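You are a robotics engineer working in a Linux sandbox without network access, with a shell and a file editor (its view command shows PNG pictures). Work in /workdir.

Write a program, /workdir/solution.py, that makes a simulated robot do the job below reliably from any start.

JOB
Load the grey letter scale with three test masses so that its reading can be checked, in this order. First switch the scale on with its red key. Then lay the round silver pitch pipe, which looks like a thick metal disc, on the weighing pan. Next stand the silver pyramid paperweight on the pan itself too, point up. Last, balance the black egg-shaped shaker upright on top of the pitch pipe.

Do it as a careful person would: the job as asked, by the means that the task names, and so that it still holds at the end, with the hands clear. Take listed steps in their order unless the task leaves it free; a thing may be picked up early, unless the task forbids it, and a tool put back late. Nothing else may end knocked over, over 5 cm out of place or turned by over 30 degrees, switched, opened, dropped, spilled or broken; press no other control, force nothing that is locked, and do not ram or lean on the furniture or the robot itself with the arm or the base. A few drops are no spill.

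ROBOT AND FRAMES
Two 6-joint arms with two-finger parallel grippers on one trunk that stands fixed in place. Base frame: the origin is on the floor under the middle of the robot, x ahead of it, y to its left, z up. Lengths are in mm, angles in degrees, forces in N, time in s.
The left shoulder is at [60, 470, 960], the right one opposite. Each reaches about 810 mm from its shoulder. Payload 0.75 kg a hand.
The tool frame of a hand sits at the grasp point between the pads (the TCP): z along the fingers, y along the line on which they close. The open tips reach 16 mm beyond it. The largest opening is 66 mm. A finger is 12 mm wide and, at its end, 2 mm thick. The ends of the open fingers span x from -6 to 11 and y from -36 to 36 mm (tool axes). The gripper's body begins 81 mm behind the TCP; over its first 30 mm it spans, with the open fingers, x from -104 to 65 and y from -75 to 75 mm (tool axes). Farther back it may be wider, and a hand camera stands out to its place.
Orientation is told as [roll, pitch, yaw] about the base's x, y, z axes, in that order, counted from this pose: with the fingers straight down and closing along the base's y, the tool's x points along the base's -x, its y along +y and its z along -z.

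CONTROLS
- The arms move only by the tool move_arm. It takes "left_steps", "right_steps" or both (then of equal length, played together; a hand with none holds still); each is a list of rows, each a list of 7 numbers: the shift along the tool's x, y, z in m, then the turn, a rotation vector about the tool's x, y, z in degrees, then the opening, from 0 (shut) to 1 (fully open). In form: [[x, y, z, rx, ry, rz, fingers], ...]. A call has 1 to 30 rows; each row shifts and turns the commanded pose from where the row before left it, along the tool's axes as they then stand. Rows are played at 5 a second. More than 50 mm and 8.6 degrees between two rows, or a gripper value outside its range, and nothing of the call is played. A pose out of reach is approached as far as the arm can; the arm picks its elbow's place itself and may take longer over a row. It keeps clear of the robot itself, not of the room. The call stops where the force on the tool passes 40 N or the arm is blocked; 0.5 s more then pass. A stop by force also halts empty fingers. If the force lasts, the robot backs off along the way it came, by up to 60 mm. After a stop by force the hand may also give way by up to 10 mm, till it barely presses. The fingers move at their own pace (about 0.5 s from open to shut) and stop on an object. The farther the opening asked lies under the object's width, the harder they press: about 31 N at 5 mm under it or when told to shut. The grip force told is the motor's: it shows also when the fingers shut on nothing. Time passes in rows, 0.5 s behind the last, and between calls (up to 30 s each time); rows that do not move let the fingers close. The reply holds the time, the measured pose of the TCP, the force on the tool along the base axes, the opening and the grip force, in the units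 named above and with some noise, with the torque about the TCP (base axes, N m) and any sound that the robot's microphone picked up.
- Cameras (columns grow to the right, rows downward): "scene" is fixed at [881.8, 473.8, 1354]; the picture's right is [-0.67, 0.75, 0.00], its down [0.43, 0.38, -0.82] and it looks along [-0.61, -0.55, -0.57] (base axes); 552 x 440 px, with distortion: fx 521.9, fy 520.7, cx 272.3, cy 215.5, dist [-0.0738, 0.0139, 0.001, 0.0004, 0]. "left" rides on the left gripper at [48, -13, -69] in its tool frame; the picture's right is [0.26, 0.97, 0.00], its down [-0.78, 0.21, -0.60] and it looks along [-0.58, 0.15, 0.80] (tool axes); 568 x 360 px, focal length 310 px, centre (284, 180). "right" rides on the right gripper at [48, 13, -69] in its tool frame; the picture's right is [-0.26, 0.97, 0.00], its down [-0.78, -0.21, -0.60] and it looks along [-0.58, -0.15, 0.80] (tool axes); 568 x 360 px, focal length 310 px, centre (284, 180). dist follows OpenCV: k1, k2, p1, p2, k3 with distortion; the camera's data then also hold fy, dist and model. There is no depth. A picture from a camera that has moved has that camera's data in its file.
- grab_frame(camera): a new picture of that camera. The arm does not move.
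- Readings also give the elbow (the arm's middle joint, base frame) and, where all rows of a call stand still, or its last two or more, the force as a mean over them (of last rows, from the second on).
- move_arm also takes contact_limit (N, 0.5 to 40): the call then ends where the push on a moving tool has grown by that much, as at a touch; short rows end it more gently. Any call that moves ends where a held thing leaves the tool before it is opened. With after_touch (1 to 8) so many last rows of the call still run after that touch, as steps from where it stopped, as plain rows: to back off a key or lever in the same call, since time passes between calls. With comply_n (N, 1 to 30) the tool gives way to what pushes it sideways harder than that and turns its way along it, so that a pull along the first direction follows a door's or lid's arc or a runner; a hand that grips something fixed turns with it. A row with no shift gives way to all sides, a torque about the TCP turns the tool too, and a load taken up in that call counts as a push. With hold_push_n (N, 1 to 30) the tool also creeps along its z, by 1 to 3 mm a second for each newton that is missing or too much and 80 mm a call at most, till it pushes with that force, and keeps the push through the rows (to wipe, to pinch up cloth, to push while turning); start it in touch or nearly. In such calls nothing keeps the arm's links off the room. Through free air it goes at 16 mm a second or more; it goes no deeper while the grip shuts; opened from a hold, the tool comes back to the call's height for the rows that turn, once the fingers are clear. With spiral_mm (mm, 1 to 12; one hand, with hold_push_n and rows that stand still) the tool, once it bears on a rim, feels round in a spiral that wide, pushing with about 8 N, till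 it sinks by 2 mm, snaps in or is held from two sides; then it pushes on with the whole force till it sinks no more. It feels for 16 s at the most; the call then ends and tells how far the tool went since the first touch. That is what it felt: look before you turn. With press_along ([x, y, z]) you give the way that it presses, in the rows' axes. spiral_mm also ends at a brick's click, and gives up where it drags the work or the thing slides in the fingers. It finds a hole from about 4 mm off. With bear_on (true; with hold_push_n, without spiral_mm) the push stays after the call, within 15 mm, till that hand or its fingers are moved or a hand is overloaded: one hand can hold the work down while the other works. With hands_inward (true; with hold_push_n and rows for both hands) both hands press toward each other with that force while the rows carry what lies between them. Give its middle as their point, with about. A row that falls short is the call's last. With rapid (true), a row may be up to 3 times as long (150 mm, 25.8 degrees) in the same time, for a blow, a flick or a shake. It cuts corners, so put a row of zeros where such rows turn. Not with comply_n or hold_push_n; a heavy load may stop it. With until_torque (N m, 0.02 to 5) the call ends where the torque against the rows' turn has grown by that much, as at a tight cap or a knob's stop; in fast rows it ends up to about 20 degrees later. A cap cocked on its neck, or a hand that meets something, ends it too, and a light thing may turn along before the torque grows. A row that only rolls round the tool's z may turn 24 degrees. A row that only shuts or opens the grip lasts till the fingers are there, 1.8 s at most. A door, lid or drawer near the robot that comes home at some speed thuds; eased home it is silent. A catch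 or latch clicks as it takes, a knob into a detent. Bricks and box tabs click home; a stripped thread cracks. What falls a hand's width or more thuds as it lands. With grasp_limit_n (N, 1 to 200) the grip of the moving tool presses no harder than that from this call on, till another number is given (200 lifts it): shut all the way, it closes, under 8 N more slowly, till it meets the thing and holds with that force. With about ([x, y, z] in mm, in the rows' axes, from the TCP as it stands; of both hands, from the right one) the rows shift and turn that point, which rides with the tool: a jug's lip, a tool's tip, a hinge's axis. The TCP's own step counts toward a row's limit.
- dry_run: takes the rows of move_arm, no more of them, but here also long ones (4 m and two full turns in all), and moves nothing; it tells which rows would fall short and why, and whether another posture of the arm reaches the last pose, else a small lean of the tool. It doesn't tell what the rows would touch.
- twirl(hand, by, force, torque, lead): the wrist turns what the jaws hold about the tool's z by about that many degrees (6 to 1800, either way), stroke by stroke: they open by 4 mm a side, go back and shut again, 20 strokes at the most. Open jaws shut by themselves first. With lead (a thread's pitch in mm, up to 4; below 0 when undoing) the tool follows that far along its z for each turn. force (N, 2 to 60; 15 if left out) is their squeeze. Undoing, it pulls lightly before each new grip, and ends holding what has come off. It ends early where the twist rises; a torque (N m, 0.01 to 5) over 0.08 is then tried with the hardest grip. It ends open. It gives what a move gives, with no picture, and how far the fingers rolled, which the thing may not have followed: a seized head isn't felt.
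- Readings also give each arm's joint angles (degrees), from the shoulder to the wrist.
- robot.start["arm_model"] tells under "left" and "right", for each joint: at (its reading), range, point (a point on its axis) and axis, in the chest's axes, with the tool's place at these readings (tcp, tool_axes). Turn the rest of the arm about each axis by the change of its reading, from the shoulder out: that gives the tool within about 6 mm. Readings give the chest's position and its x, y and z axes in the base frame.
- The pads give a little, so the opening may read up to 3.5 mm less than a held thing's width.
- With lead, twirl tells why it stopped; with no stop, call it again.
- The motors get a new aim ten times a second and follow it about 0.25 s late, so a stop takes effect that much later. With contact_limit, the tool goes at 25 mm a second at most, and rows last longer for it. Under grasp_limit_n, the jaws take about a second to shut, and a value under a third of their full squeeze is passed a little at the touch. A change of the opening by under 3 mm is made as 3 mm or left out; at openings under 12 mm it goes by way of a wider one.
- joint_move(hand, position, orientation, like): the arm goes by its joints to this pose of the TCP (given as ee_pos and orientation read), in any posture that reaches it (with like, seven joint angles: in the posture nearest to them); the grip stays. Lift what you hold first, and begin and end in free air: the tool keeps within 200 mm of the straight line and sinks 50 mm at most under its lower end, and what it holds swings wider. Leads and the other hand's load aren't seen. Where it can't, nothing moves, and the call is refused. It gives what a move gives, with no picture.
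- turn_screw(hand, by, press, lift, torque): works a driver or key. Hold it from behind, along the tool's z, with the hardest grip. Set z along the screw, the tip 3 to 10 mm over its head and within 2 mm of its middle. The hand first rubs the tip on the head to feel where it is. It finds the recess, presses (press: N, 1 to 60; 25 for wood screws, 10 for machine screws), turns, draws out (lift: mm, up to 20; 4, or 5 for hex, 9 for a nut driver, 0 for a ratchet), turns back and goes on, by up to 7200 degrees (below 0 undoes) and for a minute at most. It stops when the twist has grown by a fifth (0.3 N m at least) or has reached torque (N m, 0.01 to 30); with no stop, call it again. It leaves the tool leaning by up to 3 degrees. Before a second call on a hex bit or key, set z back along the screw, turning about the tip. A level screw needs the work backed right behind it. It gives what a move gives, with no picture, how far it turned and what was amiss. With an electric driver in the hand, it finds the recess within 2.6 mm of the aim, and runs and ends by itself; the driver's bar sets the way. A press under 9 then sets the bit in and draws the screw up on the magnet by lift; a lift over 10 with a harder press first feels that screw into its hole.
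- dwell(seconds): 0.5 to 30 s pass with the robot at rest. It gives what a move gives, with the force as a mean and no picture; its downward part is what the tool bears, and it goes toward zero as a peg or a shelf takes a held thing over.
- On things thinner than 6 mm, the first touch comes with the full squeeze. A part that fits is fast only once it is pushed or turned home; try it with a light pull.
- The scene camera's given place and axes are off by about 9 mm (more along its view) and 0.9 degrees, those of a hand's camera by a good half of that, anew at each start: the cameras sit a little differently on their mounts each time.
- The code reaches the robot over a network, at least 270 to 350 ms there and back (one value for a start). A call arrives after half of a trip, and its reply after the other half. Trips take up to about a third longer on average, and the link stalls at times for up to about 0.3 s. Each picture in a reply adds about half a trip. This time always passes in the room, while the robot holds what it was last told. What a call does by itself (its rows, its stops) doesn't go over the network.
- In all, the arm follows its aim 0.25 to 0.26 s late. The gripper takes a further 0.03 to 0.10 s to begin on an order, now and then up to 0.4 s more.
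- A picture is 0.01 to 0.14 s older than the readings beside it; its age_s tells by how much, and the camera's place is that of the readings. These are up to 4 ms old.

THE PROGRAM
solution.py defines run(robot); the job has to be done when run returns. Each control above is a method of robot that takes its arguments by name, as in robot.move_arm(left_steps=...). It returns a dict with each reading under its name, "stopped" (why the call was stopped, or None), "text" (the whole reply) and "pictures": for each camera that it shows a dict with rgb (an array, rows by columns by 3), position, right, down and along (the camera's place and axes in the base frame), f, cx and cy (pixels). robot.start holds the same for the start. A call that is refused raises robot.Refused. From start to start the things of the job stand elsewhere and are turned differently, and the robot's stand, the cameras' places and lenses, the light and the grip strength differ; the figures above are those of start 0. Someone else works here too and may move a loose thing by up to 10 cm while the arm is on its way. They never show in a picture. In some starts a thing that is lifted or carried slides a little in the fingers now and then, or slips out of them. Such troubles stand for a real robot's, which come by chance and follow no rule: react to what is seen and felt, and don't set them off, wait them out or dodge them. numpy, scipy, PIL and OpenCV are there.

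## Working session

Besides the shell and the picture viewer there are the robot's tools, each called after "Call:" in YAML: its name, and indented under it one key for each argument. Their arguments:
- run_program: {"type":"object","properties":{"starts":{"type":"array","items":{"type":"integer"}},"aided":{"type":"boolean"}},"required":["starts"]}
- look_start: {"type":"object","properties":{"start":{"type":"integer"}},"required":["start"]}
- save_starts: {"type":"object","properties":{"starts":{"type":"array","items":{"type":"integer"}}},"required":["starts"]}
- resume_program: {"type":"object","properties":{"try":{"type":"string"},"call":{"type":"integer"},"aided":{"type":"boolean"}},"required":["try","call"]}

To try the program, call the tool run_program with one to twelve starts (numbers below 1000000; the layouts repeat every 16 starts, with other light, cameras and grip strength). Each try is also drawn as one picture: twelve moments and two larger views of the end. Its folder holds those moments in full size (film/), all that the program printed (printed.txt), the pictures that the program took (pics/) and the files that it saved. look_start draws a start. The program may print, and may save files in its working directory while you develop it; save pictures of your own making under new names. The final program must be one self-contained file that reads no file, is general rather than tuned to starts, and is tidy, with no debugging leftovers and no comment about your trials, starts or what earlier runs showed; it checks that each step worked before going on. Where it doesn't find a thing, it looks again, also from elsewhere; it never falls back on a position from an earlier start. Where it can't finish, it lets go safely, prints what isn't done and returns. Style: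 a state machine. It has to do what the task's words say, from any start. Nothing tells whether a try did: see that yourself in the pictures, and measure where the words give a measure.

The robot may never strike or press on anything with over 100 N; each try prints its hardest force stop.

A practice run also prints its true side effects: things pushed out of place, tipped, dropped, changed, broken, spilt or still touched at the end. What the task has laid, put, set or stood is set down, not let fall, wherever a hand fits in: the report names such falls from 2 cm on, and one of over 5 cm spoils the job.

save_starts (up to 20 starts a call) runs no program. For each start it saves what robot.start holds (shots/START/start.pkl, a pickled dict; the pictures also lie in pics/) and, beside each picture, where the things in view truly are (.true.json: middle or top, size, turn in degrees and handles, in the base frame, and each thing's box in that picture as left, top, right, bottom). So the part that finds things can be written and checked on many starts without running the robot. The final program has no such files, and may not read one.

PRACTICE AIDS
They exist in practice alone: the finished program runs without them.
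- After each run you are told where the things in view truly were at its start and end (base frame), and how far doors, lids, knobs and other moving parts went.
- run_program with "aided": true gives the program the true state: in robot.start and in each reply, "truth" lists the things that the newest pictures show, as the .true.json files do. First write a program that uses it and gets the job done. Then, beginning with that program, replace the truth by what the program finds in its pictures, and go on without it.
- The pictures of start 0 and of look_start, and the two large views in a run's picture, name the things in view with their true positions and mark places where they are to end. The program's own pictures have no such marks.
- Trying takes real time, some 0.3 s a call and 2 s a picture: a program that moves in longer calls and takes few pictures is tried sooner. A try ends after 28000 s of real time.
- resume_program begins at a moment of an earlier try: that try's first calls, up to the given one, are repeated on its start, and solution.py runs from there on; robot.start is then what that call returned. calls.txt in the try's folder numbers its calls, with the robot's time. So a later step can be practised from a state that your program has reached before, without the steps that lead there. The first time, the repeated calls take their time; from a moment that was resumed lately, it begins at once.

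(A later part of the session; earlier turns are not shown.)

```bash
cd /workdir && cat src/d_arm.py src/e_plan.py
```

```text
# ---------------------------------------------------------------------------- the arm

class Trouble(Exception):
    """A step did not work."""


class DeadEnd(Trouble):
    """A step did not work, and trying it again is unlikely to help."""


def hand_axes(yaw, tilt):
    """Fingers that close level and lean by tilt from straight down toward the heading yaw."""
    return turn((0, 0, yaw)) @ turn((0, -tilt, 0)) @ FINGERS_DOWN


class Arm:
    """One arm, moved by true poses: it allows for its joints' offsets, sag and friction."""
    JOINTS = [0, 1, 3, 4, 5, 6]
    SHOULDER, ELBOW, WRIST = 1, 2, 4
    # How far a joint's command has to lead it: always, and on top of that the way it moves.
    SAG = np.array([0, -1.15, -0.25, 0, -0.05, 0])
    FRICTION = np.array([0.2, 0.95, 0.45, 0.18, 0.35, 0.3])
    OFFSET_SPREAD = (0.8, 0.6, 0.8, 3, 2, 3, 1.5, 1.5, 1.5)

    def __init__(self, robot, side):
        self.robot, self.side = robot, side
        model = robot.start["arm_model"][side]
        chest = frame(np.array(robot.start["chest axes"]).T, robot.start["chest position"])
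        self.home = np.array(model["at"])[self.JOINTS]
        self.pivots = apply(chest, np.array(model["point"])[self.JOINTS])
        self.axes = unit(np.array(model["axis"])[self.JOINTS] @ chest[:3, :3].T)
        tool_axes = Rotation.from_matrix(chest[:3, :3] @ np.array(model["tool_axes"]).T)
        self.home_pose = frame(tool_axes.as_matrix(), apply(chest, model["tcp"]))
        self.shoulder, elbow, wrist = self.pivots[[self.SHOULDER, self.ELBOW, self.WRIST]]
        self.span = length(elbow - self.shoulder) + length(wrist - elbow)
        self.wrist = apply(inverse(self.home_pose), wrist)
        self.offsets = np.zeros(9)  # of the six joints and of the tool
        self.sag, self.friction = self.SAG.copy(), self.FRICTION.copy()
        self.drift = np.zeros(6)  # the way each joint moved last, from -1 to 1
        self.command, self.anchored = None, False
        self.opening = 1.0
        self.read(robot.start)
        self.told_mount = inverse(self.read_pose) @ camera_pose(robot.start["pictures"][side])
        self.mount = self.told_mount

    def chain(self, joints):
        """The tool's pose at these joint angles, and its Jacobian per degree."""
        link, axes, pivots = np.eye(4), [], []
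        for axis, pivot, angle in zip(self.axes, self.pivots, joints - self.home):
            axes.append(link[:3, :3] @ axis)
            pivots.append(apply(link, pivot))
            rotation = turn(axis * angle)
            link = link @ frame(rotation, pivot - rotation @ pivot)
        pose = link @ self.home_pose
        return pose, np.c_[np.radians(np.cross(axes, pose[:3, 3] - pivots)), axes].T

    def solve(self, pose, joints):
        for attempt in range(60):
            now, jacobian = self.chain(joints)
            miss = np.r_[pose[:3, 3] - now[:3, 3], turn_vector(pose[:3, :3] @ now[:3, :3].T)]
            if length(miss) < (1e-3 if attempt < 30 else 0.5):
                return joints
            step = np.linalg.solve(jacobian.T @ jacobian + 1e-4 * np.eye(6), jacobian.T @ miss)
            joints = joints + step * min(1, 10 / np.abs(step).max())
        raise Trouble("a pose is out of reach")

    def true_pose(self, joints, offsets):
        return self.chain(joints + offsets[:6])[0] @ frame(origin=offsets[6:9])

    def joints_for(self, pose, near):
        bare = pose @ frame(origin=-self.offsets[6:])
        return self.solve(bare, near + self.offsets[:6]) - self.offsets[:6]

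    @property
    def pose(self):
        return self.true_pose(self.joints, self.offsets)

    @property
    def tips(self):
        return apply(self.pose, TIPS)

    @property
    def yaw(self):
        return heading(self.pose[:3, 1]) - 90

    def spare_reach(self, pose):
        return self.span - length(apply(pose, self.wrist) - self.shoulder)

    def wrist_bend(self, pose):
        """About how far the wrist is from straight, where its joints would swing wildly."""
        wrist = apply(pose, self.wrist) - self.shoulder
        across = unit(np.cross(UP, wrist))
        droop = np.degrees(np.arccos(min(length(wrist) / self.span, 1)))
        down = np.cross(turn(droop * across) @ unit(wrist), pose[:3, 2]) @ across
        return np.degrees(np.hypot(max(down, 0), pose[:3, 2] @ across) + min(down, 0) / 2)

    def within_reach(self, pose, spare=38):
        """The pose, leaning outward about its finger tips as far as the reach demands."""
        tips = apply(pose, TIPS)
        outward = turn(np.cross(unit((tips - self.shoulder) * FLAT), UP))
        while self.spare_reach(pose) < spare and lean(pose) > 115:
            pose = frame(outward, tips - outward @ tips) @ pose
        return pose

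    def read(self, reply):
        angles = Rotation.from_euler("xyz", reply[f"{self.side}_orientation"], degrees=True)
        self.read_pose = frame(angles.as_matrix() @ FINGERS_DOWN, reply[f"{self.side}_ee_pos"])
        self.joints = np.array(reply[f"{self.side}_joint angles"])[self.JOINTS]
        if self.spare_reach(self.read_pose) > 3:  # the pose is told more finely than the joints
            self.joints = self.solve(self.read_pose, self.joints)
        self.gap = reply[f"{self.side}_finger_gap"]
        self.push = reply.get(f"{self.side}_mean force", reply[f"{self.side}_force"])[2]
        self.elbow = np.array(reply[f"{self.side}_elbow"])
        self.clicked = "click" in str(reply.get("heard"))

    def anchor(self):
        """Command a known pose, for rows only count from the pose that was last commanded."""
        pose = shifted(self.read_pose, 15 * UP)
        angles = Rotation.from_matrix(pose[:3, :3] @ FINGERS_DOWN).as_euler("xyz", degrees=True)
        try:
            self.read(self.robot.joint_move(hand=self.side, position=pose[:3, 3].tolist(),
                                            orientation=angles.tolist()))
            self.command = pose
        except self.robot.Refused:
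            self.command = self.chain(self.joints + self.sag)[0]
        self.drift, self.anchored = np.zeros(6), True

    def play(self, commands, rest=2):
        """Send commanded poses as rows, then stand still for some rows."""
        rows = []
        for command in commands:
            step = inverse(self.command) @ command
            spin = turn_vector(step[:3, :3])
            count = int(max(length(step[:3, 3]) / 48, length(spin) / 8)) + 1
            rows += [[*(turn(-spin * i / count) @ step[:3, 3] / count / 1000).tolist(),
                      *(spin / count).tolist(), self.opening] for i in range(count)]
            self.command = command
        rows += [[0.0] * 6 + [self.opening]] * rest
        for first in range(0, len(rows), 30):
            reply = self.robot.move_arm(**{f"{self.side}_steps": rows[first:first + 30]})
            self.read(reply)
            if reply["stopped"]:
                self.command, self.anchored = self.read_pose, False
                note("STOP", reply["stopped"][:90])
                raise Trouble("the load slipped" if "left the tool" in reply["stopped"]
                              else "the arm was stopped on its way")

    def move(self, *waypoints, speed=150):
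        """Go through true poses on straight lines at a speed in mm/s."""
        commands, joints, last = [], self.joints, self.pose
        drift = self.drift
        for waypoint in waypoints:
            step = inverse(last) @ waypoint
            way = max(length(step[:3, 3]), 3 * length(turn_vector(step[:3, :3])))
            count = int(5 * way / speed) + 1
            for i in range(count):
                pose = self.within_reach(between(last, waypoint, (i + 1) / count), 8)
                before, joints = joints, self.joints_for(pose, joints)
                drift = np.clip(drift + 20 * (joints - before), -1, 1)
                commands.append(self.chain(joints + self.sag + self.friction * drift)[0])
            last = waypoint
        self.drift = drift
        self.play(commands)

    def settle(self, *waypoints, speed=150, within=4.0):
        """Move through free air, and learn the shoulder's sag and friction from the miss."""
        goal = waypoints[-1]
        for _ in range(3):
            self.move(*waypoints, speed=speed)
            miss = self.pose[:3, 3] - goal[:3, 3]
            lag = np.degrees(miss[2] / length((goal[:3, 3] - self.shoulder) * FLAT))
            lag, way = np.clip(lag, -0.8, 0.8), self.drift[self.SHOULDER]
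            if abs(way) == 1:
                self.sag[self.SHOULDER] = np.clip(self.sag[self.SHOULDER] + 0.55 * lag, -2.8, 0)
                self.friction[self.SHOULDER] = np.clip(
                    self.friction[self.SHOULDER] + 0.3 * lag * way, 0.2, 1.8)
            if length(miss) <= within:
                return
            waypoints, speed = (goal,), 60

    def sink(self, depth):
        """Command the hand lower and return how far it really went."""
        before = self.tips[2]
        self.play([shifted(self.command, -depth * UP * share) for share in (0.5, 1)])
        return before - self.tips[2]

    def lower(self, level, beyond):
        """Lower the tips in steps to a level and beyond; tells whether something bore the hand."""
        held_back, free_push = 0.0, self.push
        while self.tips[2] > level - beyond:
            held_back = max(held_back + 2.1 - self.sink(2.5), 0)
            note("sunk %.1f/%.1f/%.0f" % (self.tips[2] - level, held_back, self.push))
            free_push = free_push if held_back else self.push
            doubt = ramp(self.tips[2] - level, 2, 8)  # above the level it may be mere friction
            if held_back > 3 + 12 * doubt or self.push - max(free_push, 0) > 6 + 12 * doubt:
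                self.play([shifted(self.command, held_back * UP)], rest=0)
                return True
        return False

    def press(self, level):
        """Press down on a key whose top is at a level, till it clicks or goes no farther."""
        for _ in range(24):
            self.sink(2.0)
            note("key %.1f/%.0f" % (self.tips[2] - level, self.push))
            if self.clicked or self.push > 30 or self.tips[2] < level - 9:
                return

    def fit_offsets(self, sights, scale):
        """Find the offsets and the scale's pose that explain all sights of the scale."""
        def scale_at(x):
            return nudged(scale, np.r_[x[9:12], 0, 0, x[12]])

        def misfits(x):
            points = apply(scale_at(x), SCALE.all_edges.points)
            return np.concatenate([
                view.misfit(points, marks, self.true_pose(joints, x) @ self.mount) / 3
                for view, joints, marks in sights])

        x = np.r_[self.offsets, np.zeros(4)]
        for tolerance in (100, 3, 0.7):
            x = robust_fit(misfits, x, (*self.OFFSET_SPREAD, 50, 50, 50, 10), tolerance)
        self.offsets = x[:9]
        for view, joints, _ in sights:
            view.pose = self.true_pose(joints, x) @ self.mount
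        return scale_at(x), np.abs(misfits(x)).mean()

    def grip(self, opening):
        self.opening = opening
        self.play([], rest=4)

    def picture(self):
        return self.robot.grab_frame(camera=self.side)["pictures"][self.side]

    def view(self, picture=None):
        view = View(picture or self.picture(), self.pose @ self.mount)
        view.hide_fingers(self.mount, self.gap)
        return view

    def looking_at(self, point, distance, lowest, least_tilt=0, roll=0):
        """A pose, not under a height, from which a point shows just ahead of the finger tips."""
        sight = unit(TIPS + (3, 0, 0) - self.mount[:3, 3])
        for tilt in range(least_tilt, 61):
            for farther in np.arange(distance, distance + 300, 10):
                origin = point
                for _ in range(3):
                    axes = hand_axes(heading(origin - self.shoulder), tilt) @ turn((0, 0, roll))
                    origin = point - axes @ (self.mount[:3, 3] + farther * sight)
                if origin[2] >= lowest:
                    break
            pose = frame(axes, origin)
            outward = unit((point - self.shoulder) * FLAT)
            outreach = ((apply(pose, [self.wrist, TIPS]) - self.shoulder) @ outward).min()
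            if origin[2] >= lowest and self.spare_reach(pose) > 38 and outreach > 170:
                return pose
        raise Trouble("the hand cannot look there")


# ---------------------------------------------------------------------------- what stands where

def distance_from(shape, pose, points):
    """About how far each point is from a shape."""
    own = apply(inverse(pose), points)
    if shape is SCALE:
        boxes = (((0, 0, -17), (85, 69, 17)), ((0, -94, -20), (85, 26, 13)))
        beyond = np.array([np.abs(own - middle) - half for middle, half in boxes])
        return (length(np.maximum(beyond, 0)) + np.minimum(beyond.max(-1), 0)).min(0)
    levels = np.linspace(0, shape.height, 10)
    radii = np.interp(levels, shape.profile[:, 1], shape.profile[:, 0])
    aside = np.maximum(length(own[:, :2])[:, None] - radii, 0)
    return np.hypot(aside, own[:, 2:] - levels).min(1)


class World:
    """Where the scale and the masses were last seen, kept up to date from pictures."""
    SURE, LIKELY = 0.7, 0.55  # scores of a match

    def __init__(self, scale, shoulder):
        self.places, self.shoulder = {SCALE: scale}, shoulder
        self.shaker_handled = False  # from then on it may have fallen over
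        self.empty = {shape: [] for shape in MASSES}  # where a closer look did not show it

    @property
    def scale(self):
        return self.places[SCALE]

    @property
    def desk(self):
        return self.scale[2, 3] - SCALE.height

    def without(self, *shapes):
        return {shape: pose for shape, pose in self.places.items() if shape not in shapes}

    def safe_height(self):
        tops = [pose[2, 3] + shape.height for shape, pose in self.without(SCALE).items()]
        return max(tops + [self.desk + PAPERWEIGHT.height]) + 45

    def over_pan(self, points, margin):
        own = apply(inverse(self.scale), points)
        return (np.abs(own[..., :2]) <= SCALE.half_pan - margin).all(-1)

    def ground_under(self, shape, foot):
        """The point on the desk, the pan or the pipe that a mass would come down on."""
        if shape is SHAKER and PIPE in self.places:
            top = apply(self.places[PIPE], PIPE.height * UP)
            if length((foot - top) * FLAT) < PIPE.radius:
                return np.r_[foot[:2], top[2]]
        return np.r_[foot[:2], self.scale[2, 3] if self.over_pan(foot, 0) else self.desk]

    def bears(self, shape, foot):
        """Whether a foot is down on level ground."""
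        level = self.over_pan(foot, 15) or distance_from(SCALE, self.scale, foot[None])[0] > 25
        return level and foot[2] < self.ground_under(shape, foot)[2] + 6

    def in_place(self, shape):
        """Whether a mass stands upright where the job wants it."""
        if shape not in self.places or has_fallen(self.places[shape]):
            return False
        foot = self.places[shape][:3, 3]
        if shape is SHAKER:
            return (self.in_place(PIPE)
                    and length(foot - apply(self.places[PIPE], PIPE.height * UP)) < 10)
        return abs(foot[2] - self.scale[2, 3]) < 8 and self.over_pan(foot, shape.radius)

    def search(self, shape, view, around, radius):
        """The best match for a mass near a point: on the desk, on the pan or on the pipe."""
        lookalike = self.places.get({PIPE: PAPERWEIGHT, PAPERWEIGHT: PIPE}.get(shape))

        def near(points, point, distance):
            return length((points - point) * FLAT) < distance

        def vacant(points):
            return 1 if lookalike is None else ~near(points, lookalike[:3, 3], 40)

        def on_desk(points):
            beside = distance_from(SCALE, self.scale, points + 5 * UP) > 15
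            refuted = np.any([near(points, point, 20) for point in self.empty[shape]], 0)
            return (beside * near(points, self.shoulder, 830) * vacant(points) * (1 - 0.2 * refuted)
                    * (0.8 + 0.2 * ramp(view.wood_around(points), 0.05, 0.25)))

        def on_pan(points):  # metal shows faintly on the pan, but nothing else lies there
            return self.over_pan(points, 8) * vacant(points) * (1.0 if shape is SHAKER else 1.2)

        levels = [(self.desk, on_desk), (self.scale[2, 3], on_pan)]
        if shape is SHAKER and PIPE in self.places:
            top = apply(self.places[PIPE], PIPE.height * UP)
            levels.append((top[2], lambda points: 1.1 * near(points, top, 28)))

        def scan(stances, within):
            return better(*(view.find_mass(shape, stances, np.r_[around[:2], z], within, plausible)
                            for z, plausible in levels))

        found = scan(shape.stances, radius)
        if shape is SHAKER and self.shaker_handled and found.score < 0.8:
            score, pose = scan(shape.fallen, radius + 30)
            note("fallen", found.score, score, lean(pose))
            found = better(found, Found(0.85 * score, pose))
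        return found

    def look_for(self, shape, view):
        """Whether a picture shows a mass at its last place or near it; follows it if so."""
        last = self.places[shape]
        found = self.search(shape, view, last[:3, 3], 15)
        note("look", "S" if view.distortion.any() else "H", shape.name, found.score, (found.pose[:3, 3] - last[:3, 3]).round().astype(int))
        if found.score < self.SURE:
            other = self.search(shape, view, last[:3, 3], 140)
            note("else", other.score, other.pose[:3, 3] - last[:3, 3])
            if other.score >= max(self.SURE, found.score + 0.15):
                found = other
        if found.score < self.LIKELY:
            return False
        if apart(found.pose, last) > 8 or view.pixels_per_mm(last[:3, 3]) > 1.3:
            self.places[shape] = found.pose
        return True

    def follow_scale(self, view, least=20):
        """Whether a picture shows that the scale was moved; follows it and its load if so."""
        found = view.locate_scale([self.scale[2, 3]], leeway(5, 5, 0, 0, 0, 3), self.scale)
        shift = found.pose @ inverse(self.scale)
        corners = apply(self.scale, SCALE.pan)
        if found.score < self.SURE or length(apply(shift, corners) - corners).max() < least:
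            return False
        note("SCALE MOVED", found.score, length(apply(shift, corners) - corners).max())
        for shape in [SCALE] + [mass for mass in MASSES if self.in_place(mass)]:
            self.places[shape] = shift @ self.places[shape]
        return True

    def observe(self, view, but=None):
        """Look for all that ought to be in a picture, and return the masses that it shows."""
        self.follow_scale(view)
        covered = PIPE if but is not SHAKER and self.in_place(SHAKER) else None
        return {shape for shape, pose in self.without(SCALE, but, covered).items()
                if view.share_in_sight(shape.edges(pose, view.eye).points) > 0.7
                and self.look_for(shape, view)}


# ---------------------------------------------------------------------------- planning

Grasp = namedtuple("Grasp", "cost yaw tilt")
HOVER = 13.0  # how high a mass is carried over what it has to clear


def hand_balls(mount):
    """The open hand and its camera as balls (x, y, z, radius) in the tool frame."""
    finger = [(4, 35, 12, 5), (-2, 38, 0, 5), (9, 38, 0, 5), (-8, 43, -20, 9), (10, 43, -20, 9),
              (-15, 50, -45, 13), (12, 50, -45, 13), (-20, 57, -70, 16), (12, 57, -70, 16)]
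    body = [(x, y, -97, 16) for x in (-25, 0, 25) for y in (12, 36, 60)]
    body += [(-88, 10, -97, 16), (-58, 10, -97, 16), (8, 15, -130, 22), (8, 10, -170, 22)]
    half = np.array(finger + body, float)
    return np.vstack([half, half * (1, -1, 1, 1), np.r_[mount[:3, 3], 18]])


def mass_balls(shape):
    levels = np.arange(4, shape.height, 14)
    radii = np.interp(levels, shape.profile[:, 1], shape.profile[:, 0])
    middles = np.vstack([ring(r - 4, z, 12) for r, z in zip(radii, levels)])
    return np.c_[middles, np.full(len(middles), 4)]


def sole(shape, place):
    """The point under the foot of a mass that is level with its lowest part."""
    return np.r_[place[:2, 3], apply(place, mass_balls(shape)[:, :3])[:, 2].min() - 4]


def crowding(room):
    """The cost of passing something this closely."""
    return 0.1 * np.maximum(18 - room, 0) ** 2 + 4 * np.maximum(6 - room, 0) ** 2


def stretching(spare):
    """The cost of so little spare reach: in a straight arm, friction passes for a great force."""
    return 0.02 * np.maximum(45 - spare, 0) ** 2 + 0.5 * np.maximum(32 - spare, 0) ** 2


def crowding_of(balls, poses, obstacles):
    """The cost of having these balls at each of the poses."""
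    points = np.vstack([apply(pose, balls[:, :3]) for pose in poses])
    rooms = [distance_from(shape, pose, points).reshape(len(poses), -1) - balls[:, 3]
             for shape, pose in obstacles.items()]
    return sum((crowding(room.min(1)) for room in rooms), np.zeros(len(poses)))


def grasp_pose(shape, place, yaw, tilt):
    """The hand round the widest part of a mass."""
    level, below = {PIPE: (7, 5), PAPERWEIGHT: (4.5, 4), SHAKER: (20.5, 11.5)}[shape]
    slant = np.radians(tilt)
    depth = (below - 5 * abs(np.sin(slant))) / np.cos(slant)
    axes = hand_axes(yaw, tilt)
    return frame(axes, apply(place, level * UP) - axes @ (TIPS - depth * UP))


def drawn_back(pose, rise):
    """The pose drawn back along its fingers till it is higher by rise."""
    return shifted(pose, pose[:3, 2] * rise / pose[2, 2])


def standing_off(pose):
    """A pose clear of what is between the fingers at this one, with that in the camera's view."""
    return shifted(drawn_back(pose, 85), 25 * unit(pose[:3, 0] * FLAT))


class Planner:
    """Chooses grasps, places on the pan and ways, by reach and by room round the hand."""
    TILTS = range(0, 52, 3)

    def __init__(self, arm, world):
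        self.arm, self.world = arm, world
        self.hand = hand_balls(arm.told_mount)

    def pose_cost(self, pose, rise, obstacles):
        spare = self.arm.spare_reach(shifted(pose, rise * UP))
        twist = wrap(heading(-pose[:3, 0]) - heading(pose[:3, 3] - self.arm.shoulder))
        if spare < 11 or abs(twist) > 125 or lean(pose) < (127 if pose[2, 0] < 0 else 134):
            return np.inf
        poses = [drawn_back(pose, back) for back in (0, 25, 50, 80)]
        return (stretching(spare) + 0.08 * abs(twist)
                + 0.1 * max(25 - self.arm.wrist_bend(pose), 0) ** 2
                + crowding_of(self.hand, poses, obstacles).max())

    def grasps(self, shape, place, rise, obstacles, step=15):
        """All grasps of a mass at a place that are within reach."""
        outward = heading(place[:3, 3] - self.arm.shoulder)
        grasps = [Grasp(self.pose_cost(grasp_pose(shape, place, yaw, tilt), rise, obstacles)
                        + 0.5 * tilt, yaw, tilt)
                  for tilt in self.TILTS for yaw in outward + np.arange(-90, 91, step)]
        return [grasp for grasp in grasps if grasp.cost < np.inf]

    def obstacles(self, shape, foot):
        """What the hand has to keep clear of where a mass stands on a point."""
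        return self.world.without(shape, SCALE if self.world.over_pan(foot, 0) else None)

    def transfers(self, shape, goal):
        """The grasps whose tilt serves both to pick a mass up and to set it on a goal."""
        place = self.world.places[shape]
        if has_fallen(place):
            return self.rightings(shape, goal)
        picks = self.grasps(shape, place, max(goal[2] - place[2, 3], 0) + HOVER,
                            self.obstacles(shape, place[:3, 3]), step=5)
        at_goal = self.grasps(shape, standing(goal), HOVER, self.obstacles(shape, goal))
        least = {grasp.tilt: grasp.cost for grasp in sorted(at_goal, reverse=True)}

        def off_flats(yaw):
            return abs(wrap(yaw - heading(place[:3, 0]) - 15, 30)) * (shape is PAPERWEIGHT)

        return [pick._replace(cost=pick.cost + least[pick.tilt] + off_flats(pick.yaw))
                for pick in picks if pick.tilt in least]

    def rightings(self, shape, goal):
        """The grasps across a fallen mass from which the hand can tilt it up onto a goal."""
        place, grasps = self.world.places[shape], []
        for yaw, tilt in grid(heading(place[:3, 2]) + np.array([0, 180]), range(-45, 52, 8)):
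            pose = grasp_pose(shape, place, yaw, tilt)
            cost = self.pose_cost(pose, SCALE.height + HOVER, self.obstacles(shape, goal))
            if cost < np.inf:
                cost += self.landing(shape, inverse(pose) @ place, goal, yaw)[0]
            grasps.append(Grasp(cost + 0.3 * abs(tilt), yaw, tilt))
        return [grasp for grasp in grasps if grasp.cost < np.inf]

    def pan_spots(self, pipe_stays):
        """Spots on the pan, in the scale's frame, for the pipe and the paperweight."""
        world = self.world
        spots = grid((-42, 42), (-22, 0, 22), [0])
        pipe_spots = spots
        if pipe_stays:
            pipe_spots = [apply(inverse(world.scale), world.places[PIPE][:3, 3]) * FLAT]
            spots = np.vstack([spots, grid((-50, 50), (-30, 0, 30), [0])])

        def cost(pair):
            pipe, weight = (standing(apply(world.scale, spot)) for spot in pair)
            total = (crowding(apart(pipe, weight) - 66)
                     + crowding(SCALE.half_pan - np.abs(pair[1][:2]) - 30).sum())
            for shape, goal, obstacles in ((PIPE, pipe, {}), (PAPERWEIGHT, weight, {PIPE: pipe}),
                                           (SHAKER, shifted(pipe, PIPE.height * UP),
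                                            {PAPERWEIGHT: weight})):
                grasps = self.grasps(shape, goal, HOVER, obstacles)
                total += min(grasps).cost if grasps else np.inf
                total += 0.15 * apart(world.places.get(shape, goal), goal)
            return total

        best = min(((a, b) for a in pipe_spots for b in spots if a[0] * b[0] <= 0), key=cost)
        return dict(zip((PIPE, PAPERWEIGHT), best))

    def landing(self, shape, held, goal, yaw_now):
        """The cost and the hand's pose that have a held mass as upright as can be on a goal."""
        own, obstacles = inverse(held), self.obstacles(shape, goal)
        level = standing((0, 0, 0), 90 - heading(own[:3, 1])) @ own
        slants = [0, 2, 4, 7, 10, 14, 18, -4, -10, -18]
        options = []
        for slant in slants + [25, -25, 55, -55] * int(has_fallen(self.world.places[shape])):
            place = frame(turn((0, -slant, 0)))
            place = shifted(place, -sole(shape, place))
            for yaw in yaw_now + np.arange(-180, 180, 10):
                if abs(wrap(yaw - heading(goal - self.arm.shoulder))) <= 105:
                    pose = standing(goal, yaw) @ place @ level
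                    options.append((self.pose_cost(pose, HOVER, obstacles) + 4 * abs(slant)
                                    + 0.03 * abs(wrap(yaw - yaw_now)), pose))
        return min(options, key=lambda option: option[0])

    def way(self, shape, held, end):
        """Short stages that carry a mass, low and round what stands about, to above an end pose."""
        world, start = self.world, self.arm.pose
        balls = mass_balls(shape)
        balls[:, :3] = apply(held, balls[:, :3])
        first, last = (sole(shape, pose @ held)[2] for pose in (start, end))
        if apart(start @ held, end @ held) < 12:
            return [shifted(end, HOVER * UP)]
        level = max(world.scale[2, 3] + HOVER, min(first + HOVER, world.scale[2, 3] + 30))
        start, high_end = shifted(start, (level - first) * UP), shifted(end, HOVER * UP)
        keys = apply(world.scale, SCALE.key + (14, 0, 0))
        known = [*apply(world.scale, rectangle(-85, 85, -120, 68, 0)),
                 *(pose[:3, 3] for pose in world.places.values())]
        desk = cv2.convexHull(np.float32(known)[:, :2].copy())

        def stages(corners, spacing):
            poses = [start]
            for a, b in zip(corners, corners[1:]):
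                count = int(length(b[:3, 3] - a[:3, 3]) / spacing) + 1
                poses += [between(a, b, (i + 1) / count) for i in range(count)]
            return [shifted(pose, max(high_end[2, 3] - pose[2, 3], 0) * UP
                            * ramp(apart(pose, end), 125, 100)) for pose in poses]

        def cost(corners):
            poses = stages(corners, 12)
            spare = min(self.arm.spare_reach(pose) for pose in poses)
            feet = np.array([apply(pose, held[:3, 3]) for pose in poses])
            inside = min(cv2.pointPolygonTest(desk, tuple(foot[:2]), True) for foot in feet)
            tight = crowding_of(np.vstack([self.hand, balls]), poses, world.without(SCALE, shape))
            return (0.15 * length(np.diff(feet, axis=0) * (1, 1, 3)).sum() + stretching(spare)
                    + 3 * tight.max() + 2 * tight.mean() + 0.02 * min(inside, 0) ** 2
                    + 0.4 * max(55 - length((feet - keys) * FLAT).min(), 0))

        low_end = shifted(end, (level - last) * UP)
        aside = np.cross(UP, unit((end[:3, 3] - start[:3, 3]) * FLAT))
        ways = [[start, low_end]]
        ways += [[start, shifted(between(start, low_end, share), aside * offset), low_end]
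                 for share in (0.1, 0.3, 0.5, 0.7, 0.9) for offset in range(-120, 121, 15)]
        ways += [[start, shifted(start, rise * UP), shifted(low_end, rise * UP), low_end]
                 for rise in (25, 50, 85)]
        way = stages(min(ways, key=cost), 40)
        return way + [high_end] * bool(way[-1][2, 3] > high_end[2, 3] + 3)
```

```bash
cd /workdir && cat src/f_job.py
```

```text
# ---------------------------------------------------------------------------- the job

class Job:
    """The state machine.  Each state is a method that returns the next state.

    make_room -> find_scale -> calibrate -> survey -> choose, which leads on to
        switch_on                                           while the display is blank,
        [seek ->] approach -> take -> carry -> set_down     for the first mass not yet in place,
        final_check -> finish                               when all is done.
    A state that raises Trouble leads to recover, which frees the hand and goes back to choose.
    """
    PATIENCE = 24  # setbacks before the job is given up
    CALIBRATION_LOOKS = ((330, -20, 0), (300, 0, 20), (260, -20, -20), (220, 0, -10),
                         (220, -15, 15))  # distance, tilt, roll

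    def __init__(self, robot):
        self.robot = robot
        self.arms = [Arm(robot, side) for side in ("left", "right")]
        self.world = self.planner = None
        self.scene_pose = camera_pose(robot.start["pictures"]["scene"])
        self.overviews = []
        self.switched_on = self.checked = False
        self.loaded = set()  # the masses that were set down and then seen in their place
        self.spots = {}
        self.mass = self.grasp = None
        self.held = self.grip_gap = None  # the mass's pose in the tool frame, and the opening
        self.retreats = 0  # setbacks with the mass in hand; it is put back at the first
        self.blocked = []  # masses with the yaw at which the fingers met something
        self.setbacks = 0

    def run(self):
        state = self.make_room
        while state:
            note("STATE", state.__name__)
            try:
                state = state()
            except (Trouble, self.robot.Refused) as trouble:
                print(f"Setback: {trouble}")
                self.setbacks += 6 if isinstance(trouble, DeadEnd) else 1
                state = self.recover if self.setbacks <= self.PATIENCE + 10 else None
        self.report()

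    # ---- states

    def make_room(self):
        """Draw both hands back, out of the scene camera's way."""
        for self.arm in self.arms:
            self.arm.anchor()
            self.park()
        return self.find_scale

    def find_scale(self):
        """Find the scale roughly, and choose the arm that is nearer to it."""
        heights = self.arm.shoulder[2] + np.arange(-300, 0, 8.0)
        for view in self.views_of_the_room():
            found = view.locate_scale(heights, leeway(20, 20, 20, 2, 2, 5))
            if found.score >= World.SURE:
                scale = standing(found.pose[:3, 3], heading(found.pose[:3, 0]))
                display = apply(scale, SCALE.display.mean(0))
                self.arm = min(self.arms, key=lambda arm: length(display - arm.shoulder))
                self.world = World(scale, self.arm.shoulder)
                return self.calibrate
        raise DeadEnd("the letter scale is nowhere to be seen")

    def calibrate(self):
        """Look at the scale from several sides, to learn where it and the hand truly are."""
        arm, world = self.arm, self.world
        pictures, sights, misfit = [], [], np.inf
        for distance, tilt, roll in self.CALIBRATION_LOOKS:
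            arm.settle(arm.looking_at(apply(world.scale, (0, -45, 0)), distance,
                                      world.safe_height() + 15, tilt, roll), within=20)
            pictures.append(arm.picture())
            arm.mount = calibrate_mount(pictures, arm.told_mount, arm.gap)
            view = arm.view(pictures[-1])
            found = view.locate_scale(world.scale[2, 3] + np.arange(-60, 61, 6.0),
                                      leeway(20, 20, 20, 5, 5, 5), world.scale)
            note("scale", found.score)
            if found.score > 0.8:
                sights.append((view, arm.joints, view.marks(SCALE.edges(found.pose, view.eye), 2)))
                guess = standing(found.pose[:3, 3], heading(found.pose[:3, 0]))
                world.places[SCALE], misfit = arm.fit_offsets(sights, guess)
        note("calib", arm.offsets, misfit, arm.mount[:3, 3] - arm.told_mount[:3, 3])
        if len(sights) < 3 or misfit > 0.5:
            raise Trouble("the hand's views of the scale do not agree")
        self.planner, self.overviews = Planner(arm, world), [view for view, _, _ in sights[:3]]
        return self.survey

    def survey(self):
        """Set the scene camera's pose right by the scale, and find the masses in all views."""
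        world = self.world
        self.park()
        view = self.scene_view()
        found = view.locate_scale(world.scale[2, 3] + np.arange(-48, 49, 12.0),
                                  leeway(20, 20, 20, 0.5, 0.5, 5))
        if found.score >= World.SURE and apart(found.pose, world.scale) < 45:
            view.pose = self.scene_pose = world.scale @ inverse(found.pose) @ self.scene_pose
        finds = {shape: better(*(world.search(shape, each, world.scale[:3, 3], 400)
                                 for each in [view] + self.overviews)) for shape in MASSES}
        for shape in sorted(MASSES, key=lambda shape: -finds[shape].score):
            score, pose = finds[shape]
            note(shape.name, score, pose[:3, 3])
            if score >= World.LIKELY and all(apart(pose, other) > 40 for other in
                                             world.without(SCALE, shape).values()):
                world.places[shape] = pose
        return self.choose

    def choose(self):
        """Go on with the first step that is not done."""
        self.mass = None
        if not self.switched_on:
            return self.switch_on
        self.loaded = {shape for shape in self.loaded if self.world.in_place(shape)}
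        for self.mass in MASSES:
            if self.mass not in self.world.places:
                return self.seek
        for self.mass in MASSES:
            if self.mass not in self.loaded:
                if self.mass is not SHAKER:
                    self.spots = self.planner.pan_spots(PIPE in self.loaded)
                elif apart(self.world.places[SHAKER], self.world.places[PIPE]) > 55:
                    self.inspect(PIPE)
                return self.approach
        return self.final_check

    def switch_on(self):
        """Press the red key with the shut fingers, unless the display shows a reading."""
        arm, world = self.arm, self.world
        if not self.display_lit():
            key = apply(world.scale, SCALE.key)
            axes = hand_axes(heading(key - arm.shoulder), 0)
            over = arm.within_reach(frame(axes, key + 15 * UP - axes @ TIPS), 35)
            arm.opening = 0.0
            self.travel(over, within=2.5)
            if world.follow_scale(arm.view(), least=6):
                raise Trouble("the letter scale was moved")
            arm.move(shifted(over, -12 * UP), speed=30)
            arm.press(key[2])
            note("pressed", arm.tips - key)
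            arm.move(shifted(over, 15 * UP), speed=60)
            self.rise()
            arm.grip(1.0)
            if not self.display_lit():
                raise Trouble("the display stayed blank")
        self.switched_on = True
        return self.choose

    def seek(self):
        """Look for a mass whose place is not known."""
        world = self.world
        for view, least in self.views_of_the_desk():
            found = world.search(self.mass, view, world.scale[:3, 3], 450)
            note("seek", found.score, found.pose[:3, 3])
            if found.score >= least:
                world.places[self.mass] = found.pose
                return self.choose
        raise DeadEnd(f"the {self.mass.name} is nowhere to be seen")

    def approach(self):
        """Bring the hand over the mass, and see that all is still where it was."""
        shape, world = self.mass, self.world
        if not self.planner.transfers(shape, self.goal()):
            self.inspect(shape)
        place = world.places[shape]
        self.grasp = self.best_grasp(turning_cost=0.01)
        self.travel(self.arm.within_reach(standing_off(self.grasp_pose())))
        world.observe(self.scene_view(), but=shape)
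        view = self.arm.view()
        world.observe(view, but=shape)
        self.insist_on(shape, view)
        if apart(world.places[shape], place) > 15:
            raise Trouble(f"the {shape.name} is not where it was")
        self.grasp = self.best_grasp(turning_cost=0.4)
        if abs(wrap(self.grasp.yaw - self.arm.yaw)) > 20:
            self.travel(self.arm.within_reach(standing_off(self.grasp_pose())))
        return self.take

    def take(self):
        """Go down round the mass with a look at each stage, and grip it."""
        arm, shape, world = self.arm, self.mass, self.world
        for rise in [shape.height + 4] * (shape is not PIPE) + [26] * 3:
            place = world.places[shape]
            arm.settle(drawn_back(self.grasp_pose(), rise), speed=80, within=5)
            self.insist_on(shape, arm.view())
            if apart(world.places[shape], place) > 8:
                raise Trouble(f"the {shape.name} is not where it was")
            note("off", apply(inverse(self.grasp_pose()), arm.tips)[1])
            if rise == 26 and abs(apply(inverse(self.grasp_pose()), arm.tips)[1]) < 1.2:
                break
        pose = self.grasp_pose()
        tips = apply(pose, TIPS)
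        world.shaker_handled |= shape is SHAKER
        arm.move(drawn_back(pose, 6), pose, speed=30)
        arm.lower(tips[2], -2 if shape is SHAKER else 8)
        note("down", arm.tips - tips)
        if arm.tips[2] > tips[2] + 5:
            self.blocked.append((shape, self.grasp.yaw))
            raise Trouble(f"the fingers did not get down beside the {shape.name}")
        arm.grip(0.0)
        found = arm.view().refine(shape, world.places[shape], STANDING, 4)
        note("grip", arm.gap, found.score, found.pose[:3, 3] - world.places[shape][:3, 3])
        if abs(arm.gap + 1.5 - 2 * shape.profile[:, 0].max()) > 4:
            raise Trouble(f"the fingers did not close on the {shape.name}")
        if found.score >= World.LIKELY:
            world.places[shape] = found.pose
        self.held, self.grip_gap = inverse(arm.pose) @ world.places[shape], arm.gap
        self.retreats = int(has_fallen(world.places[shape]))
        return self.carry

    def carry(self):
        """Carry the mass stage by stage, and plan anew whenever it has slid."""
        cost, end = self.planner.landing(self.mass, self.held, self.goal(), self.arm.yaw)
        if cost == np.inf:
            raise Trouble(f"the place for the {self.mass.name} is out of reach")
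        for stage in self.planner.way(self.mass, self.held, end):
            self.arm.settle(stage, speed=60, within=5)
            if self.has_slid():
                return self.carry
        return self.set_down

    def set_down(self):
        """Lower the mass till it is borne, let go, and see whether it stands in its place."""
        arm, shape, world = self.arm, self.mass, self.world
        goal = self.goal()
        for view in (self.scene_view(), arm.view()):
            view.hide(view.project(apply(arm.pose @ self.held, mass_balls(shape)[:, :3])), 8)
            world.observe(view, but=shape)
        if length(self.goal() - goal) > 6:
            return self.carry
        end = shifted(arm.pose, goal - sole(shape, arm.pose @ self.held))
        arm.move(shifted(end, 6 * UP), end, speed=25)
        if not arm.lower(apply(end, TIPS)[2], 30 if self.retreats else 11):
            raise Trouble(f"nothing bore the {shape.name} where it was to stand")
        note("placed", arm.pose[:3, 3] - end[:3, 3])
        self.let_go()
        if self.retreats:
            raise Trouble(f"the {shape.name} was put back for a new grip")
        if not world.in_place(shape):
            raise Trouble(f"the {shape.name} does not stand in its place")
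        self.loaded.add(shape)
        return self.choose

    def final_check(self):
        """See once more that the display is lit and that the load stands."""
        world = self.world
        self.switched_on = self.display_lit()
        self.inspect(PAPERWEIGHT)
        self.inspect(SHAKER)
        self.checked = self.switched_on and all(map(world.in_place, MASSES))
        if not self.checked:
            raise Trouble("the last look showed the job undone")
        return self.finish

    def recover(self):
        """Put down what the hand holds and get it clear; then try again or give up."""
        arm, world = self.arm, self.world
        if self.held is not None:
            self.retreats += 1
            self.follow_opening()
            foot = apply(arm.pose, self.held[:3, 3])
            if arm.gap > 5 and self.retreats <= 3 and not world.bears(self.mass, foot):
                if self.retreats == 1:
                    return self.carry
                world.places[self.mass] = standing(world.ground_under(self.mass, foot))
                return self.set_down
            self.let_go()
        elif self.planner and arm.pose[2, 3] < world.safe_height() - 45:
            arm.move(arm.within_reach(drawn_back(arm.pose, 50)), speed=60)
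        arm.grip(1.0)
        if not arm.anchored:
            arm.anchor()
        if self.setbacks >= self.PATIENCE:
            return self.finish
        return self.choose if self.planner else self.make_room

    def finish(self):
        self.park()

    # ---- looking

    def scene_view(self):
        view = View(self.robot.grab_frame(camera="scene")["pictures"]["scene"], self.scene_pose)
        for arm in self.arms * bool(self.planner):
            view.hide_arm(arm)
        return view

    def views_of_the_room(self):
        """A view by the scene camera, then views by each hand from high up."""
        yield self.scene_view()
        for self.arm in self.arms:
            shoulder = self.arm.shoulder
            for bearing, reach in grid((20, 50, -10), (380, 560)):
                point = apply(standing(shoulder, -np.sign(shoulder[1]) * bearing), (reach, 0, -150))
                self.arm.settle(self.arm.looking_at(point, 350, shoulder[2] + 90, -20), within=20)
                view = self.arm.view()
                self.park()
                yield view

    def views_of_the_desk(self):
        """Views round the scale, each with the score that a find needs in it."""
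        world = self.world
        self.park()
        scene = self.scene_view()
        yield scene, World.SURE
        for point in apply(world.scale, np.r_[[(0, 0, 0)], ring(190, 0, 6), ring(330, 0, 9)]):
            if length((point - self.arm.shoulder) * FLAT) < 820 and point[0] > 230:
                self.travel(self.arm.looking_at(point, 280, world.safe_height() + 60, -20))
                yield self.arm.view(), World.SURE
        yield scene, 0.45

    def display_lit(self):
        arm, world = self.arm, self.world
        for roll in (0, 30, -30):
            point = apply(world.scale, SCALE.display.mean(0) + (10, 0, 0))
            self.travel(arm.looking_at(point, 200, world.safe_height(), -15, roll))
            view = arm.view()
            world.observe(view)
            found = view.refine(SCALE, world.scale, STANDING, 4)
            contrast = view.display_contrast(found.pose)
            note("display", found.score, contrast)
            if found.score >= World.LIKELY and contrast is not None:
                return contrast > 0.2
            world.follow_scale(self.scene_view())
        raise Trouble("the display cannot be seen")

    def insist_on(self, shape, view):
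        """Forget the place of a mass that a close view does not show."""
        if not self.world.look_for(shape, view):
            self.world.empty[shape].append(self.world.places.pop(shape)[:3, 3])
            raise Trouble(f"the {shape.name} is not to be seen where it was")

    def inspect(self, shape):
        """Look at a mass from above."""
        foot = self.world.places[shape][:3, 3]
        self.travel(self.arm.looking_at(foot, 200, self.world.safe_height(), -15))
        self.insist_on(shape, self.arm.view())

    def follow_opening(self):
        """Whether the fingers have closed on a thinner part of the held mass; follows it if so."""
        if self.arm.gap > self.grip_gap - 1.5:
            return False
        radii, levels = self.mass.profile[:0:-1].T
        level = np.interp(self.arm.gap / 2 + 1.5, radii, levels)
        slide = max(level - apply(inverse(self.held), TIPS)[2], 0)
        self.held, self.grip_gap = self.held @ frame(origin=-slide * UP), self.arm.gap
        note("BIG SLIDE", self.arm.gap, slide)
        return True

    def has_slid(self):
        """Follow the held mass by the opening and by the camera; tells whether it has slid."""
        arm, shape = self.arm, self.mass
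        if arm.gap <= 5:
            raise Trouble(f"the {shape.name} slipped out of the fingers")
        before = arm.pose @ self.held
        if self.follow_opening():
            if apart(before, self.world.places[shape]) < apart(before, standing(self.goal())):
                self.retreats = max(self.retreats, 1)
            return True
        view = arm.view()
        guess = view.best_of(shape, [before], grid([0], [0], np.arange(0, -14, -1.0)), 1.2).pose
        stayed = view.refine(shape, before, leeway(0, 0, 2, 0, 0, 0), 1.5)
        found = view.refine(shape, guess, leeway(0, 0, 2, 0, 0, 0), 1.5)
        note("hold", arm.gap, stayed.score, found.score, "%.1f" % (found.pose[2, 3] - before[2, 3]), apply(inverse(self.world.scale), before[:3, 3]).round().astype(int))
        if found.score < max(0.45, stayed.score - 0.02) or before[2, 3] - found.pose[2, 3] < 2.5:
            return False
        self.held = inverse(arm.pose) @ found.pose
        note("SLID")
        return True

    # ---- moving

    def goal(self):
        """The point that the foot of the mass in hand is to stand on."""
        world, place = self.world, self.world.places[self.mass]
        if has_fallen(place) or self.held is not None and self.retreats:
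            return world.ground_under(self.mass, apply(place, 20 * UP))
        if self.mass is SHAKER:
            return apply(world.places[PIPE], PIPE.height * UP)
        return apply(world.scale, self.spots[self.mass])

    def grasp_pose(self):
        return grasp_pose(self.mass, self.world.places[self.mass], self.grasp.yaw, self.grasp.tilt)

    def best_grasp(self, turning_cost):
        def cost(grasp):
            blocked = sum(shape is self.mass and abs(wrap(grasp.yaw - yaw)) < 30
                          for shape, yaw in self.blocked)
            return grasp.cost + turning_cost * abs(wrap(grasp.yaw - self.arm.yaw)) + 60 * blocked

        grasps = self.planner.transfers(self.mass, self.goal())
        if not grasps:
            raise DeadEnd(f"the {self.mass.name} is out of reach")
        note("grasp", self.mass.name, np.round(min(grasps, key=cost)).astype(int))
        return min(grasps, key=cost)

    def raised(self, pose):
        rise = max(self.world.safe_height() - pose[2, 3], 0)
        return self.arm.within_reach(shifted(pose, rise * UP))

    def rise(self):
        self.arm.settle(self.raised(self.arm.pose), within=20)

    def travel(self, pose, within=8.0):
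        """Take the empty hand up, over everything and down to a pose."""
        ends = [self.raised(self.arm.pose), self.raised(pose)]
        self.arm.settle(*ends * bool(apart(self.arm.pose, pose) > 10), pose, within=within)

    def park(self):
        arm = self.arm
        outward = unit((arm.pose[:3, 3] - arm.shoulder) * FLAT)
        rest = frame(hand_axes(heading(outward), 0), arm.shoulder + 250 * outward + 150 * UP)
        if length(rest[:3, 3] - arm.pose[:3, 3]) > 40:
            clear = self.raised(arm.pose) if self.planner else arm.pose
            arm.settle(arm.within_reach(shifted(clear, 30 * UP)), rest, within=30)

    def let_go(self):
        """Open the fingers, draw back and look at what they held."""
        arm = self.arm
        place = arm.pose @ self.held
        foot = self.world.ground_under(self.mass, place[:3, 3])
        self.world.places[self.mass] = standing(foot, heading(place[:3, 0]))
        self.held = None
        arm.grip(1.0)
        pose = arm.pose
        arm.move(shifted(pose, 5 * UP), arm.within_reach(drawn_back(pose, 80), 12), speed=60)
        arm.settle(arm.within_reach(standing_off(pose)), within=10)
        self.insist_on(self.mass, arm.view())

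    def report(self):
        steps = {"the letter scale is not switched on": self.switched_on,
                 "the pitch pipe is not on the pan": PIPE in self.loaded,
                 "the paperweight is not on the pan": PAPERWEIGHT in self.loaded,
                 "the shaker is not on the pitch pipe": SHAKER in self.loaded,
                 "the last look has not confirmed the load": self.checked}
        undone = [step for step, done in steps.items() if not done]
        print("Not done: " + "; ".join(undone) if undone else "The scale is on and loaded.")


def run(robot):
    Job(robot).run()
```

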